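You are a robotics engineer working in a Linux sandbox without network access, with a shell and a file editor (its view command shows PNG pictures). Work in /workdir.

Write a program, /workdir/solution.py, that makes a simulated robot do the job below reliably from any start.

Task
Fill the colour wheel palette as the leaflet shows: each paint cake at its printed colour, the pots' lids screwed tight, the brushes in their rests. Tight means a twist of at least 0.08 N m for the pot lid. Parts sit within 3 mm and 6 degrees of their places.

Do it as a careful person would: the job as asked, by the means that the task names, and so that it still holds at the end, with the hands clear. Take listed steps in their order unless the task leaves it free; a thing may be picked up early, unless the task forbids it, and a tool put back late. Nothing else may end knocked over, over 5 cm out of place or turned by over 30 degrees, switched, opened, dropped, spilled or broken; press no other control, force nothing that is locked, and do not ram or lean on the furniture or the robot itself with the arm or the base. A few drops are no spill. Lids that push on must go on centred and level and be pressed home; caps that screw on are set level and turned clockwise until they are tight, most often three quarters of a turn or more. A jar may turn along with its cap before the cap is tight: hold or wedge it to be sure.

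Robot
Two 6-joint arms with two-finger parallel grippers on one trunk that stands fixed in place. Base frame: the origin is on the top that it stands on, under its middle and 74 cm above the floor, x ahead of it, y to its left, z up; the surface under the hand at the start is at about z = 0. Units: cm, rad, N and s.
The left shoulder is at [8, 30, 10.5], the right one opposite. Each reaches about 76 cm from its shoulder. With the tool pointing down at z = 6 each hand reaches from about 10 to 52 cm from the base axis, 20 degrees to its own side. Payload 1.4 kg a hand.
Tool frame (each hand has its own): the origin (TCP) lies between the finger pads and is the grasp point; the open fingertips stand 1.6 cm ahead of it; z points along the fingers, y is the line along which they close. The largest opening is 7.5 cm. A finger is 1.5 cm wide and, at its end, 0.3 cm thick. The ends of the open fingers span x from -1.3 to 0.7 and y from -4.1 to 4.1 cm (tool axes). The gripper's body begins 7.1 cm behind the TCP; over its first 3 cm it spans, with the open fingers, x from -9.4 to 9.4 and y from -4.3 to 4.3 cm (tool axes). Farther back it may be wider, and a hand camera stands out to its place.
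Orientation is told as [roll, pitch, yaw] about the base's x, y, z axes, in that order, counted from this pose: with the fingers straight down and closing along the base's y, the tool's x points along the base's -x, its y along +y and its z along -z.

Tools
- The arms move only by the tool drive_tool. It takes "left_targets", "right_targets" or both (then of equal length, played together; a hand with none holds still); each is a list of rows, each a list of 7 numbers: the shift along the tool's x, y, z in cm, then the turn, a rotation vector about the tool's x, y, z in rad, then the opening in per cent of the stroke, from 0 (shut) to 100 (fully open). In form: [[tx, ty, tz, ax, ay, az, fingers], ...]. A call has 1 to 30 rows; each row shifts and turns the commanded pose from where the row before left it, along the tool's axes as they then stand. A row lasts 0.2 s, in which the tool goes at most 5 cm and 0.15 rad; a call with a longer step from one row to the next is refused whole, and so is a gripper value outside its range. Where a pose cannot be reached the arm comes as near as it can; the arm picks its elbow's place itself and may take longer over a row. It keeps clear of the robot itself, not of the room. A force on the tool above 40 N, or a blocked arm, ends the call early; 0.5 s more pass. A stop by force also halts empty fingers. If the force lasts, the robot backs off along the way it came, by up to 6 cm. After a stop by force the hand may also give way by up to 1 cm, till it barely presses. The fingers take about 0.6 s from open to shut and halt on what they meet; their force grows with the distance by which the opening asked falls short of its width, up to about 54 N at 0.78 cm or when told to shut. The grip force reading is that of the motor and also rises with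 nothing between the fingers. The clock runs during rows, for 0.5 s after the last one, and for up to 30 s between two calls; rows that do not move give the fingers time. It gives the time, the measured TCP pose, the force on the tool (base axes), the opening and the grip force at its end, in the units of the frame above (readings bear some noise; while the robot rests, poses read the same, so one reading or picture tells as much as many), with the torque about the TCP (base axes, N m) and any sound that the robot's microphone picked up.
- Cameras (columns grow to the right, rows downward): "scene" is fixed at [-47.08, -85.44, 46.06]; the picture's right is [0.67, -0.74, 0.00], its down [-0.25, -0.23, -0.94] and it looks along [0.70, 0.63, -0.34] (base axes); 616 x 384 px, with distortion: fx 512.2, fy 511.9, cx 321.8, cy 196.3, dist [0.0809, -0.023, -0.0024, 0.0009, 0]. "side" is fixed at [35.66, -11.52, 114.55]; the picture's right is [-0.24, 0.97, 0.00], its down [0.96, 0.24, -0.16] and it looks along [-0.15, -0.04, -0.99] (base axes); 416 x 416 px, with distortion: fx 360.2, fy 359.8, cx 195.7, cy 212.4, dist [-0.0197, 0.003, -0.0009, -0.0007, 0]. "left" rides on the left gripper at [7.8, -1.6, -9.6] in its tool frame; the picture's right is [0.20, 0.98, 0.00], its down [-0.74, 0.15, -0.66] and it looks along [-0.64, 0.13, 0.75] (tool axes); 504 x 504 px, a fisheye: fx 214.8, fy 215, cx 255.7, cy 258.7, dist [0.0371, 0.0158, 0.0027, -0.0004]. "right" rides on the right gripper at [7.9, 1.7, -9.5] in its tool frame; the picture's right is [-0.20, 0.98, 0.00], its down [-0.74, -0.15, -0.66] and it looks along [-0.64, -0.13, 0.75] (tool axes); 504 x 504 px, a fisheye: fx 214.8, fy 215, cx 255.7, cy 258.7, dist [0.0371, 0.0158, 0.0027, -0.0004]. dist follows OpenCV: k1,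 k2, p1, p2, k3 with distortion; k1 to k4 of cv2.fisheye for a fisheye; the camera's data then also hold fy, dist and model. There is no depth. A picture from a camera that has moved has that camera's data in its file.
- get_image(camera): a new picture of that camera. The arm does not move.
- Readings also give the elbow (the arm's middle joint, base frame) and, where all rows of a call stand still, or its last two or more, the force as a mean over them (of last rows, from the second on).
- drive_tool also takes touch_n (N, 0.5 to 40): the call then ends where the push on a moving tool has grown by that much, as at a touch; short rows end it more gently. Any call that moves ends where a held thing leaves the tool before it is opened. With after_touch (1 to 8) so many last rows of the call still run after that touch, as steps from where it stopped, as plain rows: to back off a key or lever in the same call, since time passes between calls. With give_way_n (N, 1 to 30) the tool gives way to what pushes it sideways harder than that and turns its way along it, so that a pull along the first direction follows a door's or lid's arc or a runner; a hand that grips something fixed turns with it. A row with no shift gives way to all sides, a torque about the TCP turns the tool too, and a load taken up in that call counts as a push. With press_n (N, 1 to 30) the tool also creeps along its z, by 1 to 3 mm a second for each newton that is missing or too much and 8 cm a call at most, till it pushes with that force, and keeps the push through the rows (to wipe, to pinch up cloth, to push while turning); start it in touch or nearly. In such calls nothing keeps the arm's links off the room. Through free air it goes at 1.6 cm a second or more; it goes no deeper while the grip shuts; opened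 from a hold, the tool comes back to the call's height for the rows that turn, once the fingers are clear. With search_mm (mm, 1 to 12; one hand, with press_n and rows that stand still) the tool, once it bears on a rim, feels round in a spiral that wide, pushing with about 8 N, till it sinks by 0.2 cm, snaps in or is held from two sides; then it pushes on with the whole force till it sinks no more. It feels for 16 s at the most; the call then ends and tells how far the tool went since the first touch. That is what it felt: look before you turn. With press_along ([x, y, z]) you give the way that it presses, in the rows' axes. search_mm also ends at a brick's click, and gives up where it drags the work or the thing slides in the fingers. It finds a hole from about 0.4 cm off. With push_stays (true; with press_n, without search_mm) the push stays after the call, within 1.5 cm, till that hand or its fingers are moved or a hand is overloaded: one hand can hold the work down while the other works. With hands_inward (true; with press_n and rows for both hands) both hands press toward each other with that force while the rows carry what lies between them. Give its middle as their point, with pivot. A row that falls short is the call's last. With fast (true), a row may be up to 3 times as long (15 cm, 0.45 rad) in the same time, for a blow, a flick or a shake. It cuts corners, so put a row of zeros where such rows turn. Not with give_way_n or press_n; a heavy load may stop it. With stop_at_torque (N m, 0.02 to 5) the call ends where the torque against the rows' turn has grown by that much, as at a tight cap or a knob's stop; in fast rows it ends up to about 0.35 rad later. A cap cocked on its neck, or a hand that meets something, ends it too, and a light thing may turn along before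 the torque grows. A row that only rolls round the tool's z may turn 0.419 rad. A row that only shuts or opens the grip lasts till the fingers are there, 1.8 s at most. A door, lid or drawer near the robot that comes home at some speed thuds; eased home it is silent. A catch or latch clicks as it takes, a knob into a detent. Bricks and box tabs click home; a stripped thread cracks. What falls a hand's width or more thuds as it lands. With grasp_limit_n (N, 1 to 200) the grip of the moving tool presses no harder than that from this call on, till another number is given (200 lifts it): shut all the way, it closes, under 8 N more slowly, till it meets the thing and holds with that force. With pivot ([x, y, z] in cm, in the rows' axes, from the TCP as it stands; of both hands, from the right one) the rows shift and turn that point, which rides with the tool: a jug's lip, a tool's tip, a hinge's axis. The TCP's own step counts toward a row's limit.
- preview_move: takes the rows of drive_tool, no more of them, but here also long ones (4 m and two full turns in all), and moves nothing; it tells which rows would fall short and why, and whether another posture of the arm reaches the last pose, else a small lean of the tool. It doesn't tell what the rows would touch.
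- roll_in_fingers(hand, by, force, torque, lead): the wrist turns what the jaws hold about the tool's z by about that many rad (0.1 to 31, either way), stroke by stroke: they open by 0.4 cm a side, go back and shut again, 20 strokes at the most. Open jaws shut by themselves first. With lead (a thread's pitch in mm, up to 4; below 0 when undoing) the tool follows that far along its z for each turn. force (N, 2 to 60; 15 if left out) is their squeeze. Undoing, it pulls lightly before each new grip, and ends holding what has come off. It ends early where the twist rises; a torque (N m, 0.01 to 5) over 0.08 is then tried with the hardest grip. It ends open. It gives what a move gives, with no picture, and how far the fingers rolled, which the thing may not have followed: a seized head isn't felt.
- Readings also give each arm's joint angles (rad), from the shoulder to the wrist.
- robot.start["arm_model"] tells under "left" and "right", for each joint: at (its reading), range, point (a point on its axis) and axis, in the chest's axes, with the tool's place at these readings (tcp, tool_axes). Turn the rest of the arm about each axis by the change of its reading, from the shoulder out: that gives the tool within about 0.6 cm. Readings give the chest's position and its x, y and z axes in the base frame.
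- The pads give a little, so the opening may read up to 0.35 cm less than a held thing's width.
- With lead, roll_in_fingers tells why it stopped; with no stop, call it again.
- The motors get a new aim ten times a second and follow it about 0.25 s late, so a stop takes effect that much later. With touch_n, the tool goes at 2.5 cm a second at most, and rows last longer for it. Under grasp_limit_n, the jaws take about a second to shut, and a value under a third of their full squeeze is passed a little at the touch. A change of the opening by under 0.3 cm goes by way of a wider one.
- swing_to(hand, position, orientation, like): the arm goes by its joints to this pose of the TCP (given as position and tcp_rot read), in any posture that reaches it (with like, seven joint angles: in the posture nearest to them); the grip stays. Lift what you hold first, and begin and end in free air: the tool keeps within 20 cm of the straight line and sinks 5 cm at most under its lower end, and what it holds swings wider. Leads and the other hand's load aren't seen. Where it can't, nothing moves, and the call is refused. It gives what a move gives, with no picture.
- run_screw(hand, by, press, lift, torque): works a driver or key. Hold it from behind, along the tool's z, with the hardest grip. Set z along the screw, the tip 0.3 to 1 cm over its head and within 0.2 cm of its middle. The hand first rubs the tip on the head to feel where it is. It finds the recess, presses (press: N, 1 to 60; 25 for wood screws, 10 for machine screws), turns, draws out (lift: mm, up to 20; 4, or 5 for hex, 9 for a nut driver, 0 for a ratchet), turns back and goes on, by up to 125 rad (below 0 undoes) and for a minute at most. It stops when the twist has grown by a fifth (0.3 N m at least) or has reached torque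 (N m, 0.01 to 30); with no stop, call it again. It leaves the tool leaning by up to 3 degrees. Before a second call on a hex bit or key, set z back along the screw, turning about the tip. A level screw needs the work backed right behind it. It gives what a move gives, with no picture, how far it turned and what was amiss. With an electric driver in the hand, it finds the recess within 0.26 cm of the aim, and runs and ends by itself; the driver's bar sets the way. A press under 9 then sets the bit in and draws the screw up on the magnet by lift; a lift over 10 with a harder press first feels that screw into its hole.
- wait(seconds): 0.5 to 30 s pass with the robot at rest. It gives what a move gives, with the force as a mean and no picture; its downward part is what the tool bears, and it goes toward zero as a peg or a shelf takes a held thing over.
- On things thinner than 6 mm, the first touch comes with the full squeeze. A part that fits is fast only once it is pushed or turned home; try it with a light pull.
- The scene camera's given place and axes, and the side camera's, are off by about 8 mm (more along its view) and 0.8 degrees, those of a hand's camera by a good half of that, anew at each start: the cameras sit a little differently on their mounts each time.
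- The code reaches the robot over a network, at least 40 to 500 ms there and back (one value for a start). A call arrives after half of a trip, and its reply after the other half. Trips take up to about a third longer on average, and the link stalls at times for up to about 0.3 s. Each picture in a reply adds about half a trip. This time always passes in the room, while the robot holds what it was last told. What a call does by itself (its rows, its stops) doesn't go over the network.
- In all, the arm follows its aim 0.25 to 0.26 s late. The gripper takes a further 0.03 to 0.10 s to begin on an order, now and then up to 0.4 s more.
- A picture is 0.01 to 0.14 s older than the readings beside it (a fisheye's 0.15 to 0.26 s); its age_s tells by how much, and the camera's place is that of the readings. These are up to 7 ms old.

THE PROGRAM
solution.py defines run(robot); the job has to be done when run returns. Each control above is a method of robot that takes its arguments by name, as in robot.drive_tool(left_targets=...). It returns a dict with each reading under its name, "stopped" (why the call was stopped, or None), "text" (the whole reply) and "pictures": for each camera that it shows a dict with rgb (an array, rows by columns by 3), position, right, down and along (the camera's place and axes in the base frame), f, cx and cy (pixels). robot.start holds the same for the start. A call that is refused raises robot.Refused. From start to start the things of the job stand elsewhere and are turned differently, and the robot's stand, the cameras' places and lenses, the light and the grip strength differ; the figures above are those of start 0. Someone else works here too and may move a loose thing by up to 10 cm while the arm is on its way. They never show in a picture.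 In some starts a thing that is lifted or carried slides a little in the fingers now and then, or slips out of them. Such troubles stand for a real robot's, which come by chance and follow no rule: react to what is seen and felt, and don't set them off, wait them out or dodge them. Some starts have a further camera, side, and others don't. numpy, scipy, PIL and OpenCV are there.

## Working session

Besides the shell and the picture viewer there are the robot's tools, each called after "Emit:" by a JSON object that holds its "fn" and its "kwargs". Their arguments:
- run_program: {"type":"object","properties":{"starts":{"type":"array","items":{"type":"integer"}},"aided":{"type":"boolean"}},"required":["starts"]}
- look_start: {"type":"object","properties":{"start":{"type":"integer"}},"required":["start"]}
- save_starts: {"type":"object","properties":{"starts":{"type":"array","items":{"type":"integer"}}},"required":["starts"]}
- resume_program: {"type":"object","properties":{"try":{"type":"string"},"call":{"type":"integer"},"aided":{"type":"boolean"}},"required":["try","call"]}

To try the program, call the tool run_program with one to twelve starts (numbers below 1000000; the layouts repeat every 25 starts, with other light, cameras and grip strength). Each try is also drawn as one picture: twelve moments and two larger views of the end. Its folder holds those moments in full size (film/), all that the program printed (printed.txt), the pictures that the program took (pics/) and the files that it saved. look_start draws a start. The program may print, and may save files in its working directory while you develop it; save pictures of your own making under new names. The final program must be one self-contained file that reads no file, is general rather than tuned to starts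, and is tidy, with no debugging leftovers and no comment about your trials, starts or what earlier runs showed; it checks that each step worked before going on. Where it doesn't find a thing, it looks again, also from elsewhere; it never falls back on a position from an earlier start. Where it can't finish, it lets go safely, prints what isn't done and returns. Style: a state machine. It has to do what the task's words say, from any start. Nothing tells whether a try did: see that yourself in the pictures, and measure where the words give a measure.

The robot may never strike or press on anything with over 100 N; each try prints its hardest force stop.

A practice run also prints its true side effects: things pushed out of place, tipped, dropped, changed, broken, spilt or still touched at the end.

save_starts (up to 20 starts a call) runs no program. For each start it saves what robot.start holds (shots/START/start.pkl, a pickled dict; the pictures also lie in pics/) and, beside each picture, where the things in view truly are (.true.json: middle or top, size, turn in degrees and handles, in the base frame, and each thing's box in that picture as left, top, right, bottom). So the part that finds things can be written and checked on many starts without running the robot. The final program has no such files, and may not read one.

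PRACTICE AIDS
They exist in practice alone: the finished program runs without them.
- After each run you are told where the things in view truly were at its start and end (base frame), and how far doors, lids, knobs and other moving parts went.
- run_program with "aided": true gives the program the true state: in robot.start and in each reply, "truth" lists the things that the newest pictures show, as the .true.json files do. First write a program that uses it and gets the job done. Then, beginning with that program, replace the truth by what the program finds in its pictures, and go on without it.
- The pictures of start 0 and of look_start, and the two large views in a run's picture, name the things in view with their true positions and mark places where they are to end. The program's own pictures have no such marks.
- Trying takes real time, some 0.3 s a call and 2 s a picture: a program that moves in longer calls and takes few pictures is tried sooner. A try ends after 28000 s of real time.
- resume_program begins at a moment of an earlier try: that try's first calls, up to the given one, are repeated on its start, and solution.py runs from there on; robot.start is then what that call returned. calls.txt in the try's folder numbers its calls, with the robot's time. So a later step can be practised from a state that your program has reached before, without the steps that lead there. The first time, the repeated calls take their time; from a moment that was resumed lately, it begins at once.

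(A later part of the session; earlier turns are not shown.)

```bash
cd /workdir; cat src/k_plans.py src/j_scene.py
```

```text
# ------------------------------------------------------------------ choosing how to take and put a part

PITCHES = np.radians((0, 10, 20, 30, 38, 45, 50, -10, -20, -30))
PICK_ROOM, PUT_ROOM = 1.3, 0.7


def hover_for_pick(kind):
    return max(kind.height, 0.5) - kind.tips + 2.0


def hover_for_put(kind):
    return kind.rim + 1.0


def posture_costs(linkage, tools, hover, opening, solids):
    """How awkward each tool pose is: it has to be in reach and clear, also when raised to hover."""
    joints = np.array([linkage.joints(shifted(tools, rise * UP)) for rise in (0.3, hover)])
    room = linkage.room(joints).min(0)
    costs, able = np.full(room.shape, np.inf), room > 0.07
    body = Body(linkage, opening)
    gaps = body.gaps(joints[:, able], solids).min(0)
    gaps = np.where(body.radii > 1.3, gaps / 2 - 0.05, gaps)
    awkward = np.log1p(np.exp((0.7 - gaps) / 0.25).sum(-1) / 4) + 0.06 / room[able]
    awkward += np.interp(joints[0, able, 2], (0.3, 0.8, 1.15), (3.0, 0.5, 0.0)) + 1.5 * linkage.dislike(joints[1, able])
    costs[able] = np.where(gaps.min(-1) > 0.15, awkward + np.square(joints[0, able]) @ (0, 0, 0, 0, 0.6, 0.06), np.inf)
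    return costs


class Hand:
    """The ways in which one arm can hold a kind of part, among the given obstacles."""

    def __init__(self, arm, kind, solids):
        self.arm, self.kind, self.solids = arm, kind, solids
        ways = list(itertools.product(PITCHES, kind.ways))
        self.grips = np.array([kind.grip(*way) for way in ways])
        self.pitches, self.ways = np.array(ways).T
        self.widths = np.where(abs(np.sin(self.ways)) > 0.5, 2 * kind.hull[:, 0].max(), kind.width)

    def holding(self, move):
        """Keep to the one way in which the part now sits in the fingers."""
        self.grips = shifted(inv(self.arm.hold), 0.2 * UP)[None]
        self.pitches, self.ways, self.widths = np.zeros(1), np.array([move.way]), np.array([move.width])
        return self

    def costs(self, place, hover, room):
        """For each grip and each turn of the part, what it costs to hold it at a place."""
        tools = place @ self.kind.turns @ self.grips[:, None]
        costs = np.zeros(tools.shape[:2])
        for width in set(self.widths):
            rows = self.widths == width
            costs[rows] = posture_costs(self.arm.linkage, tools[rows], hover, width + room, self.solids)
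        return costs + (1.2 * self.pitches ** 2 + 0.3 * (self.widths - self.kind.width))[:, None]

    def pick_costs(self, place):
        return self.costs(place, hover_for_pick(self.kind), PICK_ROOM)

    def put_costs(self, place):
        return self.costs(place, hover_for_put(self.kind), PUT_ROOM)

    def seat_costs(self, palette, part):
        """As put_costs, but the camera has to see the palette, and a lid has to turn on from there."""
        place = palette @ part.seat
        costs = self.put_costs(place) + 3.0 * (self.pitches[:, None] + 0.05) ** 2
        cameras = place @ self.kind.turns @ self.grips[:, None] @ self.arm.linkage.mount
        points = carry(inv(cameras), carry(palette, PALETTE.lines[::20, 0]))
        seen = ((unit(points)[..., 2] > 0.5) & (unit(points)[..., 1] < 0.3)).mean(-1)
        costs += 0.25 / (seen + 0.01)
        if self.kind is LID:
            costs = np.mean([np.roll(costs, k, 1) for k in (0, 0, 0, 1, 2, 3, 4, 5, 6)], 0) + 8 * self.pitches[:, None] ** 2
        if self.kind.round:
            costs += 25 * np.maximum(-self.pitches - 0.18, 0)[:, None]
        return costs


class Move:
    """One arm takes a part from a place and puts it at another; both are turned to suit the grip."""

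    def __init__(self, hand, source, pick_costs, goal, put_costs, final):
        totals = pick_costs.min(1) + put_costs.min(1)
        k = totals.argmin()
        self.arm, self.grip, self.width, self.way = hand.arm, hand.grips[k], hand.widths[k], hand.ways[k]
        self.source = source @ hand.kind.turns[pick_costs[k].argmin()]
        self.turn = hand.kind.turns[put_costs[k].argmin()]
        self.goal, self.final, self.cost = goal @ self.turn, final, totals[k]
        self.opening = self.width + PICK_ROOM


def free_places(scene, spot, near, count):
    """Places on the table, well clear of everything, where a part may be set down for a while."""
    known = [s.middle for s in scene.spots] + [Linkage(side).foot[:3, 3] for side in SIDES]
    known += list(carry(scene.palette, outline(*BOARD_HALF, 0.1, 8.0)[0])) + scene.cleared
    hull = cv2.convexHull(np.array(known, np.float32)[:, :2].copy())
    points = np.array([p for p in scene.table_points(2.0) if cv2.pointPolygonTest(hull, tuple(p[:2]), False) > 0])
    yaws = np.radians((0, 45, 90, 135) if spot.kind is BRUSH else (0,))
    places = np.concatenate([pose(points * (1, 1, 0) + spot.kind.floor * UP, about(2, yaw_of(spot.place) + yaw))
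                             for yaw in yaws])
    gaps = Solids(scene.furniture() + scene.things(spot)).gap(carry(places, spot.kind.hull)).min(1)
    liking = np.minimum(gaps, 3.5) - 0.08 * np.mean([norm(places[:, :3, 3] - point) for point in near], 0)
    chosen = []
    for k in np.argsort(-liking):
        if gaps[k] > 1.8 and all(norm((places[k] - other)[:3] * (3, 3, 0, 1)).sum() > 4.5 for other in chosen):
            chosen.append(places[k])
            if len(chosen) == count:
                break
    return chosen


def plan_move(scene, hands, part, spot, working):
    """The next move for a part: straight to its place, or first to where it is better taken from."""
    picks = [hand.pick_costs(spot.place) + 0.15 * (hand.arm is not working) for hand in hands]
    seats = [hand.seat_costs(scene.palette, part) for hand in hands]
    seat = scene.palette @ part.seat
    moves = [Move(hand, spot.place, pick, seat, put, True) for hand, pick, put in zip(hands, picks, seats)]
    bounds = min(pick.min() for pick in picks) + min(put.min() for put in seats) + 3.5
    if min(move.cost for move in moves) > bounds:
        takers = [hand.arm.linkage.base[:3, 3] for hand, costs in zip(hands * 2, picks + seats) if costs.min() < np.inf]
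        for place in free_places(scene, spot, takers + [spot.middle], 16):
            onward = min(Move(hand, place, hand.pick_costs(place), seat, put, True).cost
                         for hand, put in zip(hands, seats) if put.min() < np.inf)
            for hand, pick in zip(hands, picks):
                if pick.min() < np.inf and onward < np.inf:
                    moves.append(Move(hand, spot.place, pick, place, hand.put_costs(place), False))
                    moves[-1].cost += onward + 0.5
    return min(moves, key=lambda move: move.cost)


class Drag:
    """Shut fingertips, pressed on a part that no hand can take, draw it to where one can."""

    LEANS = np.array([about(2, heading) @ about(1, -tilt) @ about(2, roll) @ TOOL_DOWN
                      for tilt in np.radians((0, 15, 30, 45, 56, 63, 68))
                      for heading in np.radians(np.arange(0, 360, 30) if tilt else [0])
                      for roll in np.radians(np.arange(0, 360, 30))])

    def __init__(self, hand, spot, shift, onward):
        linkage = hand.arm.linkage
        outward = spot.middle - linkage.base[:3, 3]
        rotations = about(2, math.atan2(outward[1], outward[0])) @ self.LEANS
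        top = np.r_[(spot.middle + 0.5 * unit(shift))[:2], carry(spot.place, spot.kind.hull)[:, 2].max()]
        tools = pose(top + np.outer(FINGER_FRONT * abs(rotations[:, 2, 0]), UP), rotations) @ inv(Arm.TIPS)
        costs = posture_costs(linkage, tools, hover_for_pick(spot.kind), 0.0, hand.solids)
        able = costs < np.inf
        for share in (0.5, 1.0):
            costs[able] += posture_costs(linkage, shifted(tools[able], share * shift), 2.0, 0.0, hand.solids) / 2
        self.arm, self.source, self.shift, self.opening = hand.arm, spot.place, shift, 0.0
        self.tool, self.cost = tools[costs.argmin()], costs.min() + onward
        self.grip = inv(self.source) @ self.tool


def plan_drag(scene, hands, spot):
    """The best way to draw a part out, or None."""
    things, hull = Solids(scene.furniture() + scene.things(spot)), carry(spot.place, spot.kind.hull)
    choices = []
    for way, length in itertools.product(about(2, np.arange(32) * math.pi / 16)[:, :, 0], np.arange(3.5, 16, 1.5)):
        along = np.linspace(0, length, 12)
        gaps = things.gap(hull + along[:, None, None] * way).min(1)
        squeeze = (np.minimum(gaps[0] + 0.3 * along, 2.0) - gaps).max()
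        if squeeze < 1.5 and gaps.min() > min(gaps[0] - 0.2, 0.4):
            costs = [hand.pick_costs(shifted(spot.place, length * way)).min() for hand in hands]
            choices.append((min(costs) + 0.25 * length + 2.0 * squeeze, length * way))
    choices = sorted((choice for choice in choices if choice[0] < np.inf), key=lambda choice: choice[0])
    drags = [Drag(hand, spot, shift, cost) for cost, shift in choices[:12] for hand in hands]
    return min((drag for drag in drags if drag.cost < np.inf), key=lambda drag: drag.cost, default=None)


# ------------------------------------------------------------------ what is known of the table

WORK_REACH = 61.0


class Scene:
    """The palette, the leaflet and the parts, where they were last seen."""

    def __init__(self):
        self.palette = self.leaflet = self.stand = None
        self.parts, self.spots, self.cleared = kit(), [], []

    def furniture(self):
        items = list(FIXTURES)
        if self.palette is not None:
            items += PALETTE.solids_at(self.palette)
            if self.leaflet is None:
                for aside in (-14.0, 14.0):
                    items += LEAFLET.solids_at(behind_palette(self.palette) @ flat(aside, 1.0))
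            else:
                items += LEAFLET.solids_at(self.leaflet)
            items.append((self.wall() @ flat(0, 10.0), 150.0, 10.0, 0.0, 0.0, 150.0))
            items += [(self.palette @ flat(side * (WORK_REACH + 25.0), 0), 20.0, 150.0, 0.0, 0.0, 30.0) for side in (1, -1)]
        return items

    def wall(self):
        return behind_palette(self.palette) @ flat(0, 22.0) if self.leaflet is None else self.leaflet @ flat(0, 20.0)

    def seated(self, without=None, palette=None):
        palette = self.palette if palette is None else palette
        return [item for part in self.parts if part.seated and part is not without
                for item in part.kind.shape.solids_at(palette @ part.seat)]

    def things(self, without=None):
        items = [] if self.stand is None else BRUSH_STAND.solids_at(self.stand)
        spots = [s for s in self.spots if not (isinstance(without, Spot) and s.overlaps(without))]
        return items + self.seated(without) + [item for s in spots for item in s.solids()]

    def fall(self, hulls, without=None):
        """How far each cloud of points may sink till it meets the table or a thing on it."""
        x, y, z = np.moveaxis(hulls, -1, 0)
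        ground = np.zeros(x.shape)
        solids = Solids(PALETTE.solids_at(self.palette) + self.things(without))
        for k, (frame, half) in enumerate(zip(solids.frames, solids.half)):
            over = solids.gap_to(k, np.stack([x, y, np.full(x.shape, frame[2, 3])], -1)) < 0
            ground[over] = np.maximum(ground[over], frame[2, 3] + abs(frame[2, :3]) @ half)
        return (z - ground).min(-1)

    def observe(self, view, arms=()):
        """Bring the list of loose parts up to date with a picture."""
        fixed = self.furniture() + self.seated() + list(arms)
        found = [spot for spot in detect(view, Solids(fixed)) if self.within(spot.middle)]
        for old in list(self.spots):
            near = sorted(filter(old.overlaps, found), key=lambda new: norm(new.middle - old.middle))
            same = [new for new in near if new.kind is old.kind and norm(new.colour - old.colour) < 0.6]
            top = old.place[:3, 3] + old.kind.height * UP + np.r_[np.eye(3), -np.eye(3)] * (1.5, 1.5, 0)
            others = Solids(fixed + [item for s in self.spots if s is not old for item in s.solids()])
            if old.fallen:
                found = [new for new in found if new not in near]
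            elif same:
                old.merge(same[0])
                found.remove(same[0])
            elif view.shows(top, 0.4).all() and not others.hide(view.eye, top, 0.5).any():
                old.trust -= np.interp(grain(view.eye, old.middle), (0.1, 0.17), (1.3, 0.0))
            elif near:
                old.trust -= 0.5
        self.spots = [spot for spot in self.spots if spot.trust > 0] + found
        for a, b in itertools.combinations([s.place for s in self.spots if s.kind is BRUSH and not s.fallen], 2):
            if abs(norm(a[:3, 3] - b[:3, 3]) - STAND_SPACING) < 0.8:
                self.stand = flat(*(a + b)[:2, 3] / 2, 0.0, yaw_of(a))

    def whereabouts(self):
        """Which spot each loose part most likely is."""
        parts = [part for part in self.parts if not part.seated]
        costs = np.array([[spot.unlike(part.name) - 0.3 * spot.trust - 0.01 * k if spot.kind is part.kind else 9.0
                           for k, spot in enumerate(self.spots)] for part in parts]).reshape(len(parts), len(self.spots))
        pairs = zip(*linear_sum_assignment(np.minimum(costs, 3.0)))
        return {parts[i]: self.spots[j] for i, j in pairs if costs[i, j] < 3.0}

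    def within(self, points):
        """Which points belong to the work place; what lies beyond it is not to be gone near."""
        return (norm(points - self.palette[:3, 3]) < WORK_REACH) & (carry(inv(self.wall()), points)[..., 1] < 0)

    def table_points(self, step=4.0):
        """Points of the table at which a part may lie."""
        points = np.stack(np.meshgrid(np.arange(-24, 86, step), np.arange(-100, 60, step), [1.0]), -1).reshape(-1, 3)
        return points[self.within(points) & (Solids(self.furniture()).gap(points) > 0.6)]
```

```bash
cd /workdir; cat src/i_parts.py src/c_models.py
```

```text
# ------------------------------------------------------------------ finding the parts

def edge_field(above):
    """The direction of the edges in an overhead picture, as doubled angles, at most 1 long."""
    level = np.log(above.rgb + 15)
    across, along = [cv2.Sobel(level, cv2.CV_32F, 1 - k, k) / 8 for k in (0, 1)]
    field = ((across + 1j * along) ** 2).sum(-1)
    return field / (cv2.dilate(abs(field), np.ones((3, 3))) + 0.001) * above.shown


def outline_guesses(view, kind, floor):
    """Poses at which a picture shows the outline of a part's top."""
    above = Overhead(view, floor + kind.height, 0.22)
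    lines = kind.shape.lines[kind.shape.lines[:, 0, 2] > kind.height - 0.1]
    if kind is POT:
        lines = lines[norm(lines[:, 0, :2]) < 1.5]
    points, normals = lines[:, 0] @ (1, 1j, 0), lines[:, 2] @ (1, 1j, 0)
    field, offsets = edge_field(above), above.offsets(abs(points).max() + 0.4)
    yaws = np.radians(np.arange(0, 180, 12)) if kind is SPONGE else np.zeros(1)
    scores = []
    for spin in np.exp(1j * yaws):
        near = np.exp(-(abs(offsets[..., None] - spin * points) / 0.16) ** 2)
        scores.append(above.match(field, (near * np.conj(spin * normals) ** 2).sum(-1)).real)
    best = np.argmax(scores, 0)
    return [flat(*above.points[at][:2], floor, yaws[best[at]]) for at in above.peaks(np.max(scores, 0), 0.35, 1.5, 30)]


def brush_guesses(view, height):
    """Poses at which a picture shows a dark green bar."""
    above = Overhead(view, height, 0.18)
    red, green, blue = np.moveaxis(np.log(above.rgb + 12), -1, 0)
    field = np.clip(green - 0.75 * red - 0.25 * blue, -0.2, 0.3) * above.shown
    offsets, yaws, scores = above.offsets(6.5), np.radians(np.arange(0, 180, 5)), []
    for spin in np.exp(-1j * yaws):
        along, across = abs((offsets * spin).real), abs((offsets * spin).imag)
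        sides = [above.match(field, (along < 6) * ((across < 0.35) * 1.0 - (abs((offsets * spin).imag - s) < 0.35))).real
                 for s in (1.15, -1.15)]
        scores.append(np.minimum(*sides))
    best = np.argmax(scores, 0)
    return [flat(*above.points[at][:2], height, yaws[best[at]]) for at in above.peaks(np.max(scores, 0), 0.03, 1.4, 6)]


def along_brush(view, place, blockers, farthest):
    """Slide a brush along its axis, either way round, till its green handle and bare ferrule suit the picture.

    Gives the best pose and its score for each way round.
    """
    xs = np.arange(-18, 18.01, 0.2)
    across = unit(np.cross(place[:3, 0], view.eye - place[:3, 3]))
    lines = carry(place, np.outer(xs, (1, 0, 0))) + np.array([0, 0.2, -0.2, 0.95, -0.95])[:, None, None] * across
    shown = view.shows(lines, 0.05).all(0) & ~blockers.hide(view.eye, lines[0])
    colours = np.log(view.colours(view.pixels(lines)) + 12)
    apart = colours[:3].mean(0) - colours[3:]
    green = np.clip(((apart @ (-0.75, 1, -0.25)).min(0) - 0.11) / 0.06, -1, 1) * shown
    stands_out = np.clip((norm(apart).min(0) - 0.12) / 0.06, -1, 1) * shown
    shifts, found = np.arange(-farthest, farthest + 0.01, 0.1), []
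    for way in (1, -1):
        x = way * (xs - shifts[:, None])
        handle, head = (x > -8.9) & (x < 5.2), (x >= 5.2) & (x < 8.8)
        scores = 0.2 * (2.0 * handle @ green + head @ stands_out) - 0.3 * abs(shifts) / farthest
        found.append((scores.max(), place @ flat(shifts[scores.argmax()], 0, 0, (1 - way) * math.pi / 2)))
    return found


def fit_brush(view, place, blockers, rough):
    """Fit a brush; one that is seen for the first time has to show which end is which."""
    starts = spread_round(place, y=(0.3 if rough else 0.9, 0.15), yaw=(0.05, 0.025))
    axis = best_fit(view, BRUSH.shape, starts, [0.01, 0.4, 0.3, 0.001, 0.01, 0.08], blockers, 4.0, 1).place
    (score, start), (other_score, reversed_start) = along_brush(view, axis, blockers, 7.0 if rough else 4.5)
    if rough and (max(score, other_score) < 12.0 or abs(score - other_score) < 2.5):
        return Fit(place)
    start = reversed_start if other_score > score + 2.5 else start
    return fit_shape(view, BRUSH.shape, start, [0.1, 0.4, 0.3, 0.001, 0.01, 0.08], blockers, 3.0)


def refit(view, kind, place, blockers, rough=False):
    """Fit a part that rests at about the given pose."""
    if kind is BRUSH:
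        return fit_brush(view, place, blockers, rough)
    if rough:
        starts = spread_round(place, x=(0.6, 0.3), y=(0.6, 0.3), yaw=(0.8, 0.1)) if kind is POT else place[None]
    else:
        starts = spread_round(place, x=(1.2, 0.2), y=(1.2, 0.2), z=(0.6, 0.6))
    slack = [0.5, 0.5, 0.3 if rough else 0.5, 0.01, 0.01, 0.001 if kind.round else 0.2]
    return best_fit(view, kind.shape, starts, slack, blockers, 4.0, 2 if rough else 3)


def colour_of(view, kind, place, blockers):
    """A part's colour against that of the table round it: brightness, red over green, blue over green."""
    if kind is BRUSH:
        face = np.outer(np.linspace(-6, 4.5, 22), (1, 0, 0))
    else:
        radii, height = ((1.9, 2.05), 3.6) if kind is POT else ((0.4, 0.8, 1.15), kind.height)
        face = np.concatenate([outline(r, r, r)[0] for r in radii]) + height * UP
    aside = np.array([5.5, 7.0] if kind is BRUSH else [2.0, 3.0, 4.5]) + kind.width / 2
    ground = np.concatenate([outline(r, r, r, 0.8)[0] for r in aside]) + place[:3, 3] * (1, 1, 0)
    ground = view.colours(view.pixels(ground[view.shows(ground, 0.4) & ~blockers.hide(view.eye, ground, 0.3)])) + 8
    wood = (ground[:, 0] > 1.08 * ground[:, 1]) & (ground[:, 1] > 1.05 * ground[:, 2])
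    face = carry(place, face)
    face = view.colours(view.pixels(face[view.shows(face)])) + 8
    if len(face) < 8 or wood.sum() < max(8, 0.35 * len(wood)):
        return None
    red, green, blue = np.log(np.median(face, 0) / np.median(ground[wood], 0))
    return np.array([(red + green + blue) / 3, red - green, blue - green])


class Spot:
    """A loose part that was seen somewhere; a fallen one may lie in any way, also on the palette."""

    def __init__(self, kind, place, colour, coarse, fallen=False):
        self.kind, self.place, self.colour, self.coarse = kind, place, colour, coarse
        self.weight, self.trust, self.fallen, self.fumbles = coarse ** -2, 1.0, fallen, 0

    @property
    def middle(self):
        return carry(self.place, self.kind.middle)

    def solids(self):
        return self.kind.shape.solids_at(self.place)

    def overlaps(self, other):
        """Whether two sightings are too near each other to be two things."""
        return Solids(self.solids()).gap(other.middle[None])[0] < (1.3 if self.kind is other.kind is BRUSH else 0.4)

    def unlike(self, name):
        hue = 0.11 if self.kind is LID else 0.075
        return norm((self.colour - self.kind.colours[name]) / (0.2 if self.kind is CAKE else 0.3, hue, hue))

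    def merge(self, other):
        if other.coarse < 1.4 * self.coarse:
            self.place, self.coarse = other.place, other.coarse
        self.colour = np.average([self.colour, other.colour], 0, [self.weight, other.weight])
        self.weight, self.trust = self.weight + other.weight, min(self.trust + 1, 2.5)


def detect(view, blockers):
    """All parts that a picture shows standing on the table."""
    guesses = [(kind, place) for kind in (CAKE, LID, POT, DISH, SPONGE) for place in outline_guesses(view, kind, 0.0)]
    guesses += [(BRUSH, place) for place in brush_guesses(view, STAND_HEIGHT)]
    found, spots = [], []
    for kind, place in guesses:
        middle = carry(place, kind.middle)[None]
        colour = colour_of(view, kind, place, blockers)
        if colour is None or blockers.gap(middle)[0] < 1.0 or blockers.hide(view.eye, middle + 0.8 * UP)[0]:
            continue
        spot = Spot(kind, place, colour, grain(view.eye, middle[0]))
        if min(map(spot.unlike, kind.colours)) < 3.6:
            fit = refit(view, kind, place, blockers, True)
            if fit.share > 0.62 and fit.count > 24:
                spot.place = level(fit.place, place[2, 3])
                found.append((fit.share + 0.2 * (kind is POT), spot))
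    for _, spot in sorted(found, key=lambda item: -item[0]):
        taken = Solids([item for other in spots for item in other.solids()])
        top = spot.place[:3, 3] + spot.kind.height * UP
        if taken.gap(spot.middle[None])[0] > 0.8 and not taken.hide(view.eye, top[None], -0.2)[0]:
            spots.append(spot)
    return spots


def fit_held(view, kind, hold, way):
    """Fit a part in the fingers, where it was taken or has slid to; also tells whether it has swung round."""
    frame, taken = flat(0, 0, 0, way), view.tool @ hold

    def fit(swing, starts, prior):
        slack = abs(frame[:3, :3]) @ np.array([(0.25, 0.004), (0.05, swing), (0.25, 0.004 if kind.round else 0.04)])
        return best_fit(view, kind.shape, starts @ inv(frame), slack.T.ravel(), None, 2.5, 4, prior, -0.05)

    kept = fit(0.06 if kind is BRUSH else 0.02, spread_round(taken @ frame, x=(0.9, 0.12), z=(0.6, 0.2)), taken)
    if kept.share > 0.8:
        return kept, False
    middle = pose(kind.middle)
    swung = best_of(fit(0.06, spread_round(taken @ frame @ middle @ pose(rotation=about(1, swing)), x=(1.0, 0.2),
                                           z=(0.8, 0.2)) @ inv(middle), None) for swing in (-0.6, -0.4, -0.2, 0.2, 0.4, 0.6))
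    return (swung, True) if swung.merit > kept.merit + 0.12 and swung.count > 1.15 * kept.count + 3 else (kept, False)


def fit_seated(views, kind, seat, blockers):
    """Fit a part that is taken to sit in its place, with no more than its play there."""
    slack = [0.4 if kind is BRUSH else 0.1, 0.1, 0.12 if kind is LID else 0.05, 0.005, 0.005, 0.02]
    starts = spread_round(seat, x=(2 * slack[0], 0.1), y=(0.2, 0.1))
    return best_fit(views, kind.shape, starts, slack, blockers, 2.5, 2, seat)


def fit_fallen(views, kind, starts, blockers, keep=3, lean=0.15):
    """Fit a part that may lie in any way."""
    upright = abs(starts[0, 2, :3])
    slack = np.r_[0.55 - 0.15 * upright, np.maximum(0.15 * upright, lean) * (1, 1, 0.01 if kind.round else 1)]
    slack = [0.1, 0.5, 0.4, 0.001, 0.08, 0.08] if kind is BRUSH else slack
    return best_fit(views, kind.shape, starts, slack, blockers, 4.0, keep)


def fit_askew(views, kind, seat, blockers):
    """Fit a part that has caught on the rim of its place."""
    middle = pose(kind.middle)
    leans = [(0.0, 0.0)] + [(tilt * math.cos(way), tilt * math.sin(way))
                            for tilt in (0.17, 0.36) for way in np.arange(8) * math.pi / 4]
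    if kind is BRUSH:
        leans = [(0.0, tilt) for tilt in (-0.1, 0.0, 0.1)]
    around = spread_round(seat @ middle @ flat(0, 0, 0.5), x=(1.2, 0.2), y=(1.2, 0.2))
    return best_of(fit_fallen(views, kind, around @ pose(rotation=turn((*lean, 0.0))) @ inv(middle), blockers, 1)
                   for lean in leans)

# ------------------------------------------------------------------ the hand and the kit

FINGER_FRONT, FINGER_END = 0.65, 1.6
FINGER_THICK = ((-5.5, -3.6, -2.4, -1.4, 1.3, 1.6), (2.5, 1.68, 1.16, 0.72, 0.26, 0.22))
FINGER_BACK = ((-5.0, -2.4, -0.8, 0.6, 1.3, 1.6), (-9.0, -4.15, -2.5, -1.44, -0.7, -0.55))
FULL_OPENING = 7.5


def finger_shape(opening):
    """The outline of the open fingers; they are darker than what lies behind them."""
    shape = Shape(PALE)
    for side in (1, -1):
        outer = [(FINGER_FRONT, opening / 2 + np.interp(z, *FINGER_THICK), z) for z in (1.3, -1.4, -2.4, -3.6)]
        inner = [(x, opening / 2 + y, z) for x, y, z in
                 ((-0.62, 0.0, 1.3), (-1.44, 0.02, 0.6), (-2.5, 0.04, -0.8), (-4.15, 0.19, -2.4))]
        for line, outward in ((outer, side), (inner, -side)):
            line = np.array(line) * (1, side, 1)
            for a, b in zip(line, line[1:]):
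                count = round(norm(b - a) / 0.25)
                shape.add(a + np.outer((np.arange(count) + 0.5) / count, b - a), unit(b - a), (0, outward, 0))
        shape.add([(0.5, side * (opening / 2 + 0.15), FINGER_END)] * 2, (0, 1, 0), (0.5, 0, 0.7))
    return shape


BOARD_HALF, BOARD_TOP = (16.5, 14.2), 1.2
WHEEL = np.array([-5.0, 2.2])
WHEEL_COLOURS = ("red", "orange", "yellow", "green", "teal", "blue", "purple", "pink")
WELLS = {name: WHEEL + 7.2 * np.array([math.cos(k * math.pi / 4), math.sin(k * math.pi / 4)])
         for k, name in enumerate(WHEEL_COLOURS)}
WELLS.update(black=WHEEL + (8.8, 8.8), white=WHEEL + (-8.8, 8.8),
             grey=WHEEL + (-8.8, -8.8), brown=WHEEL + (8.8, -8.8))
POT_SOCKETS = ((11.8, 10.0), (11.8, 2.2))
SPONGE_SOCKET = (11.8, -5.2)
BRUSH_RESTS = ((-3.5, -10.05), (-3.5, -12.55))


def palette_shape():
    shape = Shape(PALE)
    points, normals = outline(BOARD_HALF[0] - 0.08, BOARD_HALF[1] - 0.08, 0.3, 0.8)
    shape.add(points + (0, 0, BOARD_TOP - 0.08), np.cross(UP, normals), -3 * normals, -normals)
    shape.add(points + (0, 0, 0.08), np.cross(UP, normals), UP, normals)
    shape.top(4.68, 4.68, 4.68, BOARD_TOP, WHEEL, -0.5, 0.6)
    for name, well in WELLS.items():
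        shape.rim(1.94, 1.94, 1.94, 0.23, BOARD_TOP + 0.7, well)
        if name in ("black", "brown"):
            shape.top(0.8, 0.8, 0.8, BOARD_TOP, well, -0.5, 0.35)
    shape.rim(2.82, 2.82, 2.82, 0.27, BOARD_TOP + 0.7, WHEEL)
    for socket in POT_SOCKETS:
        shape.rim(2.34, 2.34, 0.05, 0.23, BOARD_TOP + 1.4, socket)
    shape.rim(2.74, 1.85, 0.05, 0.23, BOARD_TOP + 0.8, SPONGE_SOCKET)
    shape.solid(*BOARD_HALF, 0.0, 0.0, BOARD_TOP)
    for well in WELLS.values():
        shape.solid(2.17, 2.17, 2.17, BOARD_TOP, BOARD_TOP + 0.7, flat(*well))
    shape.solid(3.1, 3.1, 3.1, BOARD_TOP, BOARD_TOP + 0.7, flat(*WHEEL))
    for socket in POT_SOCKETS:
        shape.solid(2.6, 2.6, 0.0, BOARD_TOP, BOARD_TOP + 1.4, flat(*socket))
    shape.solid(3.0, 2.1, 0.0, BOARD_TOP, BOARD_TOP + 0.8, flat(*SPONGE_SOCKET))
    for (x, y), end in itertools.product(BRUSH_RESTS, (-4.0, 4.0)):
        shape.solid(0.3, 0.95, 0.0, BOARD_TOP, BOARD_TOP + 1.2, flat(x + end, y))
    return shape


def leaflet_shape():
    """The leaning sheet: its foot runs along x, and it leans back toward y."""
    shape = Shape(PALE)
    sheet = pose((0, 0, 0.35), about(0, math.radians(60))) @ flat(0, 14.9)
    points, normals = outline(21.15, 14.9, 0.05, 0.6)
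    normals = normals @ sheet[:3, :3].T
    shape.add(carry(sheet, points), np.cross(sheet[:3, 2], normals), -normals)
    return shape.solid(21.3, 15.2, 0.0, -1.0, 0.3, sheet).solid(21.3, 9.0, 0.0, 0.0, 0.5, flat(0, 9.0))


def block(a, b, corner, height):
    eased = a - 0.03, b - 0.03, corner - 0.03
    shape = Shape().top(*eased, height - 0.03).foot(*eased, 0.03).underside(*eased)
    return shape.wall(a, b, corner, 0.0, height).solid(a, b, corner, 0.0, height)


def cake_shape():
    """A round cake of paint in a low pale pan."""
    shape = Shape().top(1.66, 1.66, 1.66, 1.78).foot(1.72, 1.72, 1.72, 0.52, PAINT).foot(1.78, 1.78, 1.78, 0.03, PALE)
    return shape.underside(1.78, 1.78, 1.78, PALE).wall(1.72, 1.72, 1.72, 0.55, 1.8).solid(1.75, 1.75, 1.75, 0.0, 1.8)


def dish_shape():
    shape = Shape().top(2.63, 2.63, 2.63, 1.98).top(2.42, 2.42, 2.42, 1.98, inward=-0.35).foot(2.66, 2.66, 2.66, 0.03)
    return shape.underside(2.66, 2.66, 2.66).wall(2.69, 2.69, 2.69, 0.0, 2.0).solid(2.7, 2.7, 2.7, 0.0, 2.0)


def lid_shape():
    return block(2.07, 2.07, 2.07, 1.5).underside(1.84, 1.84, 1.84, CREASE)


def pot_shape():
    shape = block(2.2, 2.2, 0.5, 3.6).top(1.73, 1.73, 1.73, 4.97)
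    shape.top(1.38, 1.38, 1.38, 4.97, inward=-0.35)
    return shape.wall(1.75, 1.75, 1.75, 3.6, 5.0).solid(1.75, 1.75, 1.75, 3.6, 5.0)


def brush_shape():
    """A brush about its middle, with the bristles toward x."""
    profile = ((-9.0, 0.2), (-7.0, 0.42), (-5.0, 0.5), (5.2, 0.5), (7.4, 0.36), (8.0, 0.4), (9.0, 0.02))
    shape = Spindle(profile, ((5.2, -1), (7.4, 1), (-9.0, 1)))
    return shape.solid(0.5, 0.5, 0.5, -9.0, 9.0, pose(rotation=about(1, math.pi / 2)))


PALETTE, LEAFLET = palette_shape(), leaflet_shape()
BRUSH_STAND = Shape().solid(5.0, 3.2, 0.0, 0.0, 0.4)
BRUSH_STAND.solid(0.3, 2.6, 0.0, 0.0, 1.7, flat(4.0, 0)).solid(0.3, 2.6, 0.0, 0.0, 1.7, flat(-4.0, 0))
STAND_HEIGHT, STAND_SPACING = 1.5, 3.15


class Kind:
    """A kind of part: its shape and colours, the turns that leave it as it is, and how it is held.

    tips is the height of the fingertips on it; rim is how deep it sinks into its place.
    """

    def __init__(self, shape, colours, turns, width, tips, rim, ways=(0.0,), axis=2):
        self.shape, self.colours, self.width, self.tips, self.rim, self.ways = shape, colours, width, tips, rim, ways
        self.turns = pose(rotation=about(axis, turns))
        self.round = axis == 2 and len(turns) > 4
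        self.twist = 0.2 if self.round else 2.5
        frame, a, b, corner, low, high = shape.solids[0]
        ring = outline(a, b, corner, 0.9)[0]
        levels = np.linspace(low, high, max(2, round((high - low) / 1.5)))
        self.hull = carry(frame, np.concatenate([ring + z * UP for z in levels]))
        self.middle = self.hull.mean(0)
        self.height = max([0.0] + list(shape.lines[:, 0, 2]))
        self.floor, self.usual = (0.0, 0.0) if axis == 2 else (width / 2, STAND_HEIGHT)

    def grip(self, pitch, way):
        """The tool's pose in the part's frame, with the fingers' lowest corner at its set height."""
        corner = FINGER_FRONT * abs(math.sin(pitch))
        fingers = pose((min(0.45 * math.tan(pitch), 0.6), 0, self.tips + corner), about(1, -pitch) @ TOOL_DOWN)
        return flat(0, 0, 0, way) @ fingers @ flat(0, 0, -FINGER_END)


# Colours are told against the table's, as logs: brightness, red over green, blue over green.
PAINTS = dict(pink=(0.02, 0.73, 0.72), red=(-0.45, 1.0, 0.22), orange=(-0.21, 0.51, -0.52), yellow=(0.0, 0.01, -1.08),
              green=(-0.47, -0.89, -0.44), teal=(-0.27, -1.1, 0.29), blue=(-0.35, -0.48, 0.95),
              purple=(-0.29, 0.26, 0.99), grey=(-0.04, -0.15, 0.27), brown=(-0.57, 0.21, 0.01),
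              black=(-0.83, -0.14, 0.28), white=(0.56, -0.16, 0.26))
ALL_ROUND = np.radians(np.arange(0, 360, 10))
CAKE = Kind(cake_shape(), PAINTS, ALL_ROUND, 3.4, 0.85, 0.7)
DISH = Kind(dish_shape(), dict(dish=(0.25, -0.13, 0.2)), ALL_ROUND, 5.4, 0.9, 0.7)
SPONGE = Kind(block(2.55, 1.7, 0.2, 2.15), dict(sponge=(0.06, 0.01, -0.42)), (0.0, math.pi), 3.4, 1.0, 0.8,
              (0.0, math.pi / 2))
BRUSH = Kind(brush_shape(), dict(brush=(-0.4, -0.52, 0.1)), np.radians(np.arange(-45, 46, 5)), 1.0, -0.5, 0.7,
             (0.0, math.pi), axis=0)
POT = Kind(pot_shape(), dict(pot=(0.13, -0.31, 0.34)), np.radians((0, 90, 180, 270)), 4.4, 1.9, 1.4)
LID = Kind(lid_shape(), dict(lid=(-0.42, -0.39, 0.59)), ALL_ROUND, 4.15, 0.35, 1.0)


class Part:
    """A part of the kit, with its place in the palette's frame."""

    def __init__(self, name, kind, at, height=BOARD_TOP, under=None):
        self.name, self.kind, self.seat, self.under = name, kind, flat(*at, height), under
        self.seated, self.setbacks, self.drags = False, 0, 0


def kit():
    """The parts, in the order of the leaflet's steps."""
    pots = [Part("pot", POT, at) for at in POT_SOCKETS]
    return ([Part(name, CAKE, WELLS[name]) for name in PAINTS]
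            + [Part("dish", DISH, WHEEL), Part("sponge", SPONGE, SPONGE_SOCKET)]
            + [Part("brush", BRUSH, at, 2.27) for at in BRUSH_RESTS] + pots
            + [Part("lid", LID, at, BOARD_TOP + POT.height - LID.rim, pot) for at, pot in zip(POT_SOCKETS, pots)])
```

```bash
cd /workdir; cat src/g_arm.py; cat /tmp/bash_jobs.1000/01e67396382b/stdout
```

```text
# ------------------------------------------------------------------ moving an arm

class Arm:
    """Drives one arm by its joints, leading each by as much as its friction holds it back."""

    FRICTION = np.array([0.005, 0.0144, 0.014, 0.011, 0.012, 0.010])
    LEANING_FRICTION = np.array([0.0, 0.014, 0.0, 0.0, 0.0, 0.0])
    PLAY = np.array([0.0022, 0.0003, 0.0003, 0.0012, 0.0014, 0.0012])
    SCATTER = np.array([0.0016, 0.004, 0.003, 0.0024, 0.0026, 0.0022])
    ZERO = np.array([0, 0, 0, 0, math.pi / 2, 0])
    TIPS = flat(0, 0, FINGER_END)

    def __init__(self, robot, side):
        self.robot, self.side = robot, side
        self.nominal, self.linkage = Linkage(side), Linkage(side)
        self.signs = np.where([1, 0, 0, 0, 1, 1], SIDES[side], 1)
        self.fingers = 100.0
        self.kind = self.hold = self.width = None
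        self.sense, self.lessons = np.zeros(6), np.zeros((2, 6))
        self.leads = np.array([-self.FRICTION, self.FRICTION])
        self.read(robot.start)
        self.aim, self.adrift, self.calibrated = self.joints, True, False

    def read(self, reply):
        """Take the readings; each link stays behind its motor by the play in its gears."""
        motors = (np.delete(reply[self.side + "_joint angles"], 2) - self.ZERO) * self.signs
        self.joints = motors - self.PLAY * self.sense
        self.opening = reply[self.side + "_opening"]
        self.twist = reply[self.side + "_ft_torque"][2]

    @property
    def tool(self):
        return self.linkage.tool(self.joints)

    def body(self):
        load = None if self.kind is None else carry(self.hold, self.kind.hull)
        return Body(self.linkage, max(self.opening, self.fingers * FULL_OPENING / 100), load)

    def look(self):
        picture = self.robot.get_image(camera=self.side)["pictures"][self.side]
        return View(picture, self.side, self.linkage, self.joints, self.opening)

    def rows_to(self, aim, pace, ramp=1):
        """Rows that take the command along the joints' straight way to a new aim, easing in and out."""
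        poses = self.nominal.tool(np.linspace(self.aim, aim, 9))
        steps = np.array([between(a, b) for a, b in zip(poses, poses[1:])])
        length = 8 * max(norm(steps[:, :3]).max() / pace, norm(steps[:, 3:]).max() / 0.14)
        speeds = np.ones(1) / ramp
        while speeds.sum() < length:
            count = np.arange(1, len(speeds) + 2)
            speeds = np.minimum(np.minimum(count, count[::-1]) / ramp, 1)
        shares = np.r_[0, speeds.cumsum() / speeds.sum()]
        poses = self.nominal.tool(self.aim + np.outer(shares, aim - self.aim))
        self.aim = aim
        return [[*map(float, between(a, b)), self.fingers] for a, b in zip(poses, poses[1:])]

    def still(self, count=1):
        return [[0.0] * 6 + [self.fingers]] * count

    def drive(self, rows, **options):
        for first in range(0, len(rows), 30):
            reply = self.robot.drive_tool(**{self.side + "_targets": rows[first:first + 30]}, **options)
            self.read(reply)
            if reply["stopped"] or "out of reach" in reply["text"]:
                self.aim, self.adrift = self.joints, True
                raise Setback("the %s arm fell short: %s" % (self.side, reply["stopped"] or "out of reach"))

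    def anchor(self):
        """Rows are steps from the last command; after a stop, set that command anew where the arm stands."""
        tool = self.nominal.tool(self.joints)
        try:
            reply = self.robot.swing_to(
                hand=self.side, position=tool[:3, 3].tolist(),
                orientation=Rotation.from_matrix(tool[:3, :3] @ TOOL_DOWN).as_euler("xyz").tolist(),
                like=np.insert(self.joints * self.signs + self.ZERO, 2, 0.0).tolist())
        except self.robot.Refused:
            return
        self.aim, self.adrift = self.joints, bool(reply["stopped"])
        self.read(reply)

    def can_follow(self, route):
        """Ask whether the robot would let the arm go a way; a posture that it would not is barred."""
        path = np.concatenate([steps_between(a, b) for a, b in zip([self.aim] + route, route)])
        path = path[np.linspace(0, len(path) - 1, min(len(path), 31)).round().astype(int)]
        poses = self.nominal.tool(path)
        rows = [[*map(float, between(a, b)), self.fingers] for a, b in zip(poses, poses[1:])]
        short = re.search(r"fall short: rows? (\d+)", self.robot.preview_move(**{self.side + "_targets": rows})["text"])
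        if short:
            self.linkage.barred.append(path[min(int(short[1]), len(rows))])
        return not short

    def rows_through(self, path, pace, ramp=1):
        """Rows through a list of joint angles. A joint that is not to move rests on half its lead."""
        here, rows = self.joints, []
        for there in path:
            moving = abs(there - here) > 0.0007
            self.sense = np.where(moving, np.sign(there - here), self.sense)
            friction = (self.leads[1] - self.leads[0]) / 2 + self.LEANING_FRICTION * np.sin(there)
            lead = self.leads.mean(0) + self.sense * np.where(moving, 1.0, 0.5) * friction
            if ramp == 1 and abs(here + lead - self.aim).max() > 0.012 and abs(there - here).max() > 0.015:
                rows += self.rows_to(here + lead, 4.5)
            rows += self.rows_to(np.clip(there + lead, self.nominal.low, self.nominal.high), pace, ramp)
            here = there
        return rows

    def creep(self, path, pace=1.2, learn=True):
        """Follow a short path slowly, and learn from where it ends how much lead the joints need."""
        last = ([self.joints] + path)[-2]
        self.drive(self.rows_through(path, pace) + self.still())
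        taught = np.array([self.sense < 0, self.sense > 0]) & (abs(path[-1] - last) > 0.0007) & learn
        self.lessons += taught
        self.leads += taught * np.clip(path[-1] - self.joints, -0.012, 0.012) / np.minimum(self.lessons + 1, 4)
        ways = np.array([[-1], [1]])
        self.leads = ways * (self.FRICTION + np.clip(ways * self.leads - self.FRICTION, -0.009, 0.016))

    def trim(self, goal, point, twist):
        """Correct a point's pose with those few joints that promise the smallest miss."""
        def miss(joints):
            now = self.linkage.tool(joints) @ point
            return np.r_[goal[:3, 3] - now[:3, 3], turn_of(goal[:3, :3] @ now[:3, :3].T)] * (1, 1, 0.4, 0.8, 0.8, twist)

        error = miss(self.joints)
        slopes = np.array([error - miss(self.joints + 0.001 * axis) for axis in np.eye(6)]) / 0.001
        least, best = error @ error, None
        for chosen in map(list, itertools.chain(*[itertools.combinations(range(6), n) for n in (1, 2, 3, 4)])):
            steps = np.zeros(6)
            steps[chosen] = np.linalg.lstsq(slopes[chosen].T, error, rcond=0.01)[0]
            jump = np.maximum(2 * self.PLAY - abs(steps), 0) * (steps * self.sense < 0)
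            scatter = np.hypot(self.SCATTER * np.minimum(0.6 + abs(steps) / 0.015, 1), jump) * norm(slopes)
            expected = np.square(error - steps @ slopes).sum() + 0.7 * np.square(scatter[chosen]).sum()
            if expected < least and self.linkage.room(self.joints + steps) > 0.025:
                least, best = expected, steps
        return norm(error), best

    def settle(self, goal, point, within, twist=0.3, tries=3):
        """Bring a point that rides on the tool to a pose."""
        for _ in range(tries):
            error, steps = self.trim(goal, point, twist)
            if error < within or steps is None:
                break
            self.creep([self.joints + steps])

    def line(self, start, shift):
        """Joint angles along a straight shift of the tool."""
        count = math.ceil(norm(shift) / 1.5)
        path = [moved_joints(self.linkage, start, shift * k / count) for k in range(1, count + 1)]
        return [joints for joints in path if np.isfinite(joints).all()] or [start]

    def rise(self, height):
        """Lift the hand straight up; it goes on after a stop, as this is the way out of trouble."""
        top = self.tool[2, 3] + height
        for _ in range(3):
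            try:
                return self.creep(self.line(self.joints, (top - self.tool[2, 3]) * UP), 1.6, False)
            except Setback:
                continue

    def travel(self, goal, solids):
        """Go to a posture; an empty hand also stays above whatever may lie about unseen."""
        if self.adrift:
            self.anchor()
        wider = Solids(solids.items + [LOW_THINGS] * (self.kind is None))
        for _ in range(8):
            if self.linkage.room(goal) < 0:
                break
            route = find_route(self.body(), self.joints, goal, wider, solids)
            if self.can_follow(route):
                self.lessons = np.minimum(self.lessons, 2)
                return self.drive(self.rows_through(route, 4.6 if self.kind is None else 1.8, 3) + self.still(3))
        raise Setback("the place is out of reach")

    def open_to(self, opening):
        self.fingers = float(np.clip(100 * opening / FULL_OPENING, 0, 100))

    def work_fingers(self, **options):
        """Move the fingers where the hand stands; a stop on the way does not end that."""
        for _ in range(3):
            try:
                return self.drive(self.still(2), **options)
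            except Setback:
                continue

    def spread(self, opening):
        self.open_to(opening)
        self.work_fingers()

    def shut(self, force):
        self.fingers = 0.0
        self.work_fingers(grasp_limit_n=force)

    def holds(self):
        return self.kind is not None and abs(self.opening - self.width + 0.15) < 0.5


def outlooks(side, count=7000):
    """A wide choice of tool poses from which a hand's camera looks down on the table."""
    draw = np.random.default_rng(SIDES[side] + 1).uniform
    swing, radius = draw(-2.4, 2.4, count), draw(12, 56, count)
    rotation = (about(2, swing) @ about(1, math.pi - draw(-0.4, 0.8, count))
                @ about(0, draw(-0.35, 0.35, count)) @ about(2, draw(-1.8, 1.8, count)))
    position = np.c_[radius * np.cos(swing), radius * np.sin(swing), draw(8.5, 20, count)]
    linkage = Linkage(side)
    joints = solve_joints(pose(position, rotation))
    downward = (rotation @ linkage.lens[:3, 2])[:, 2] < -0.3
    return joints[downward & (linkage.room(joints) > 0.08)]


def sharpness(linkage, joints, points):
    """For each posture and point: the cm of table per pixel with which the camera would see it."""
    tools = linkage.tool(joints)
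    local = carry(inv(tools), points)
    shown = in_frame(linkage.mount, local) & past_hand(linkage.mount[:3, 3], local, FULL_OPENING, 0.8)
    return np.where(shown, grain((tools @ linkage.mount)[:, None, :3, 3], points), np.inf)
```

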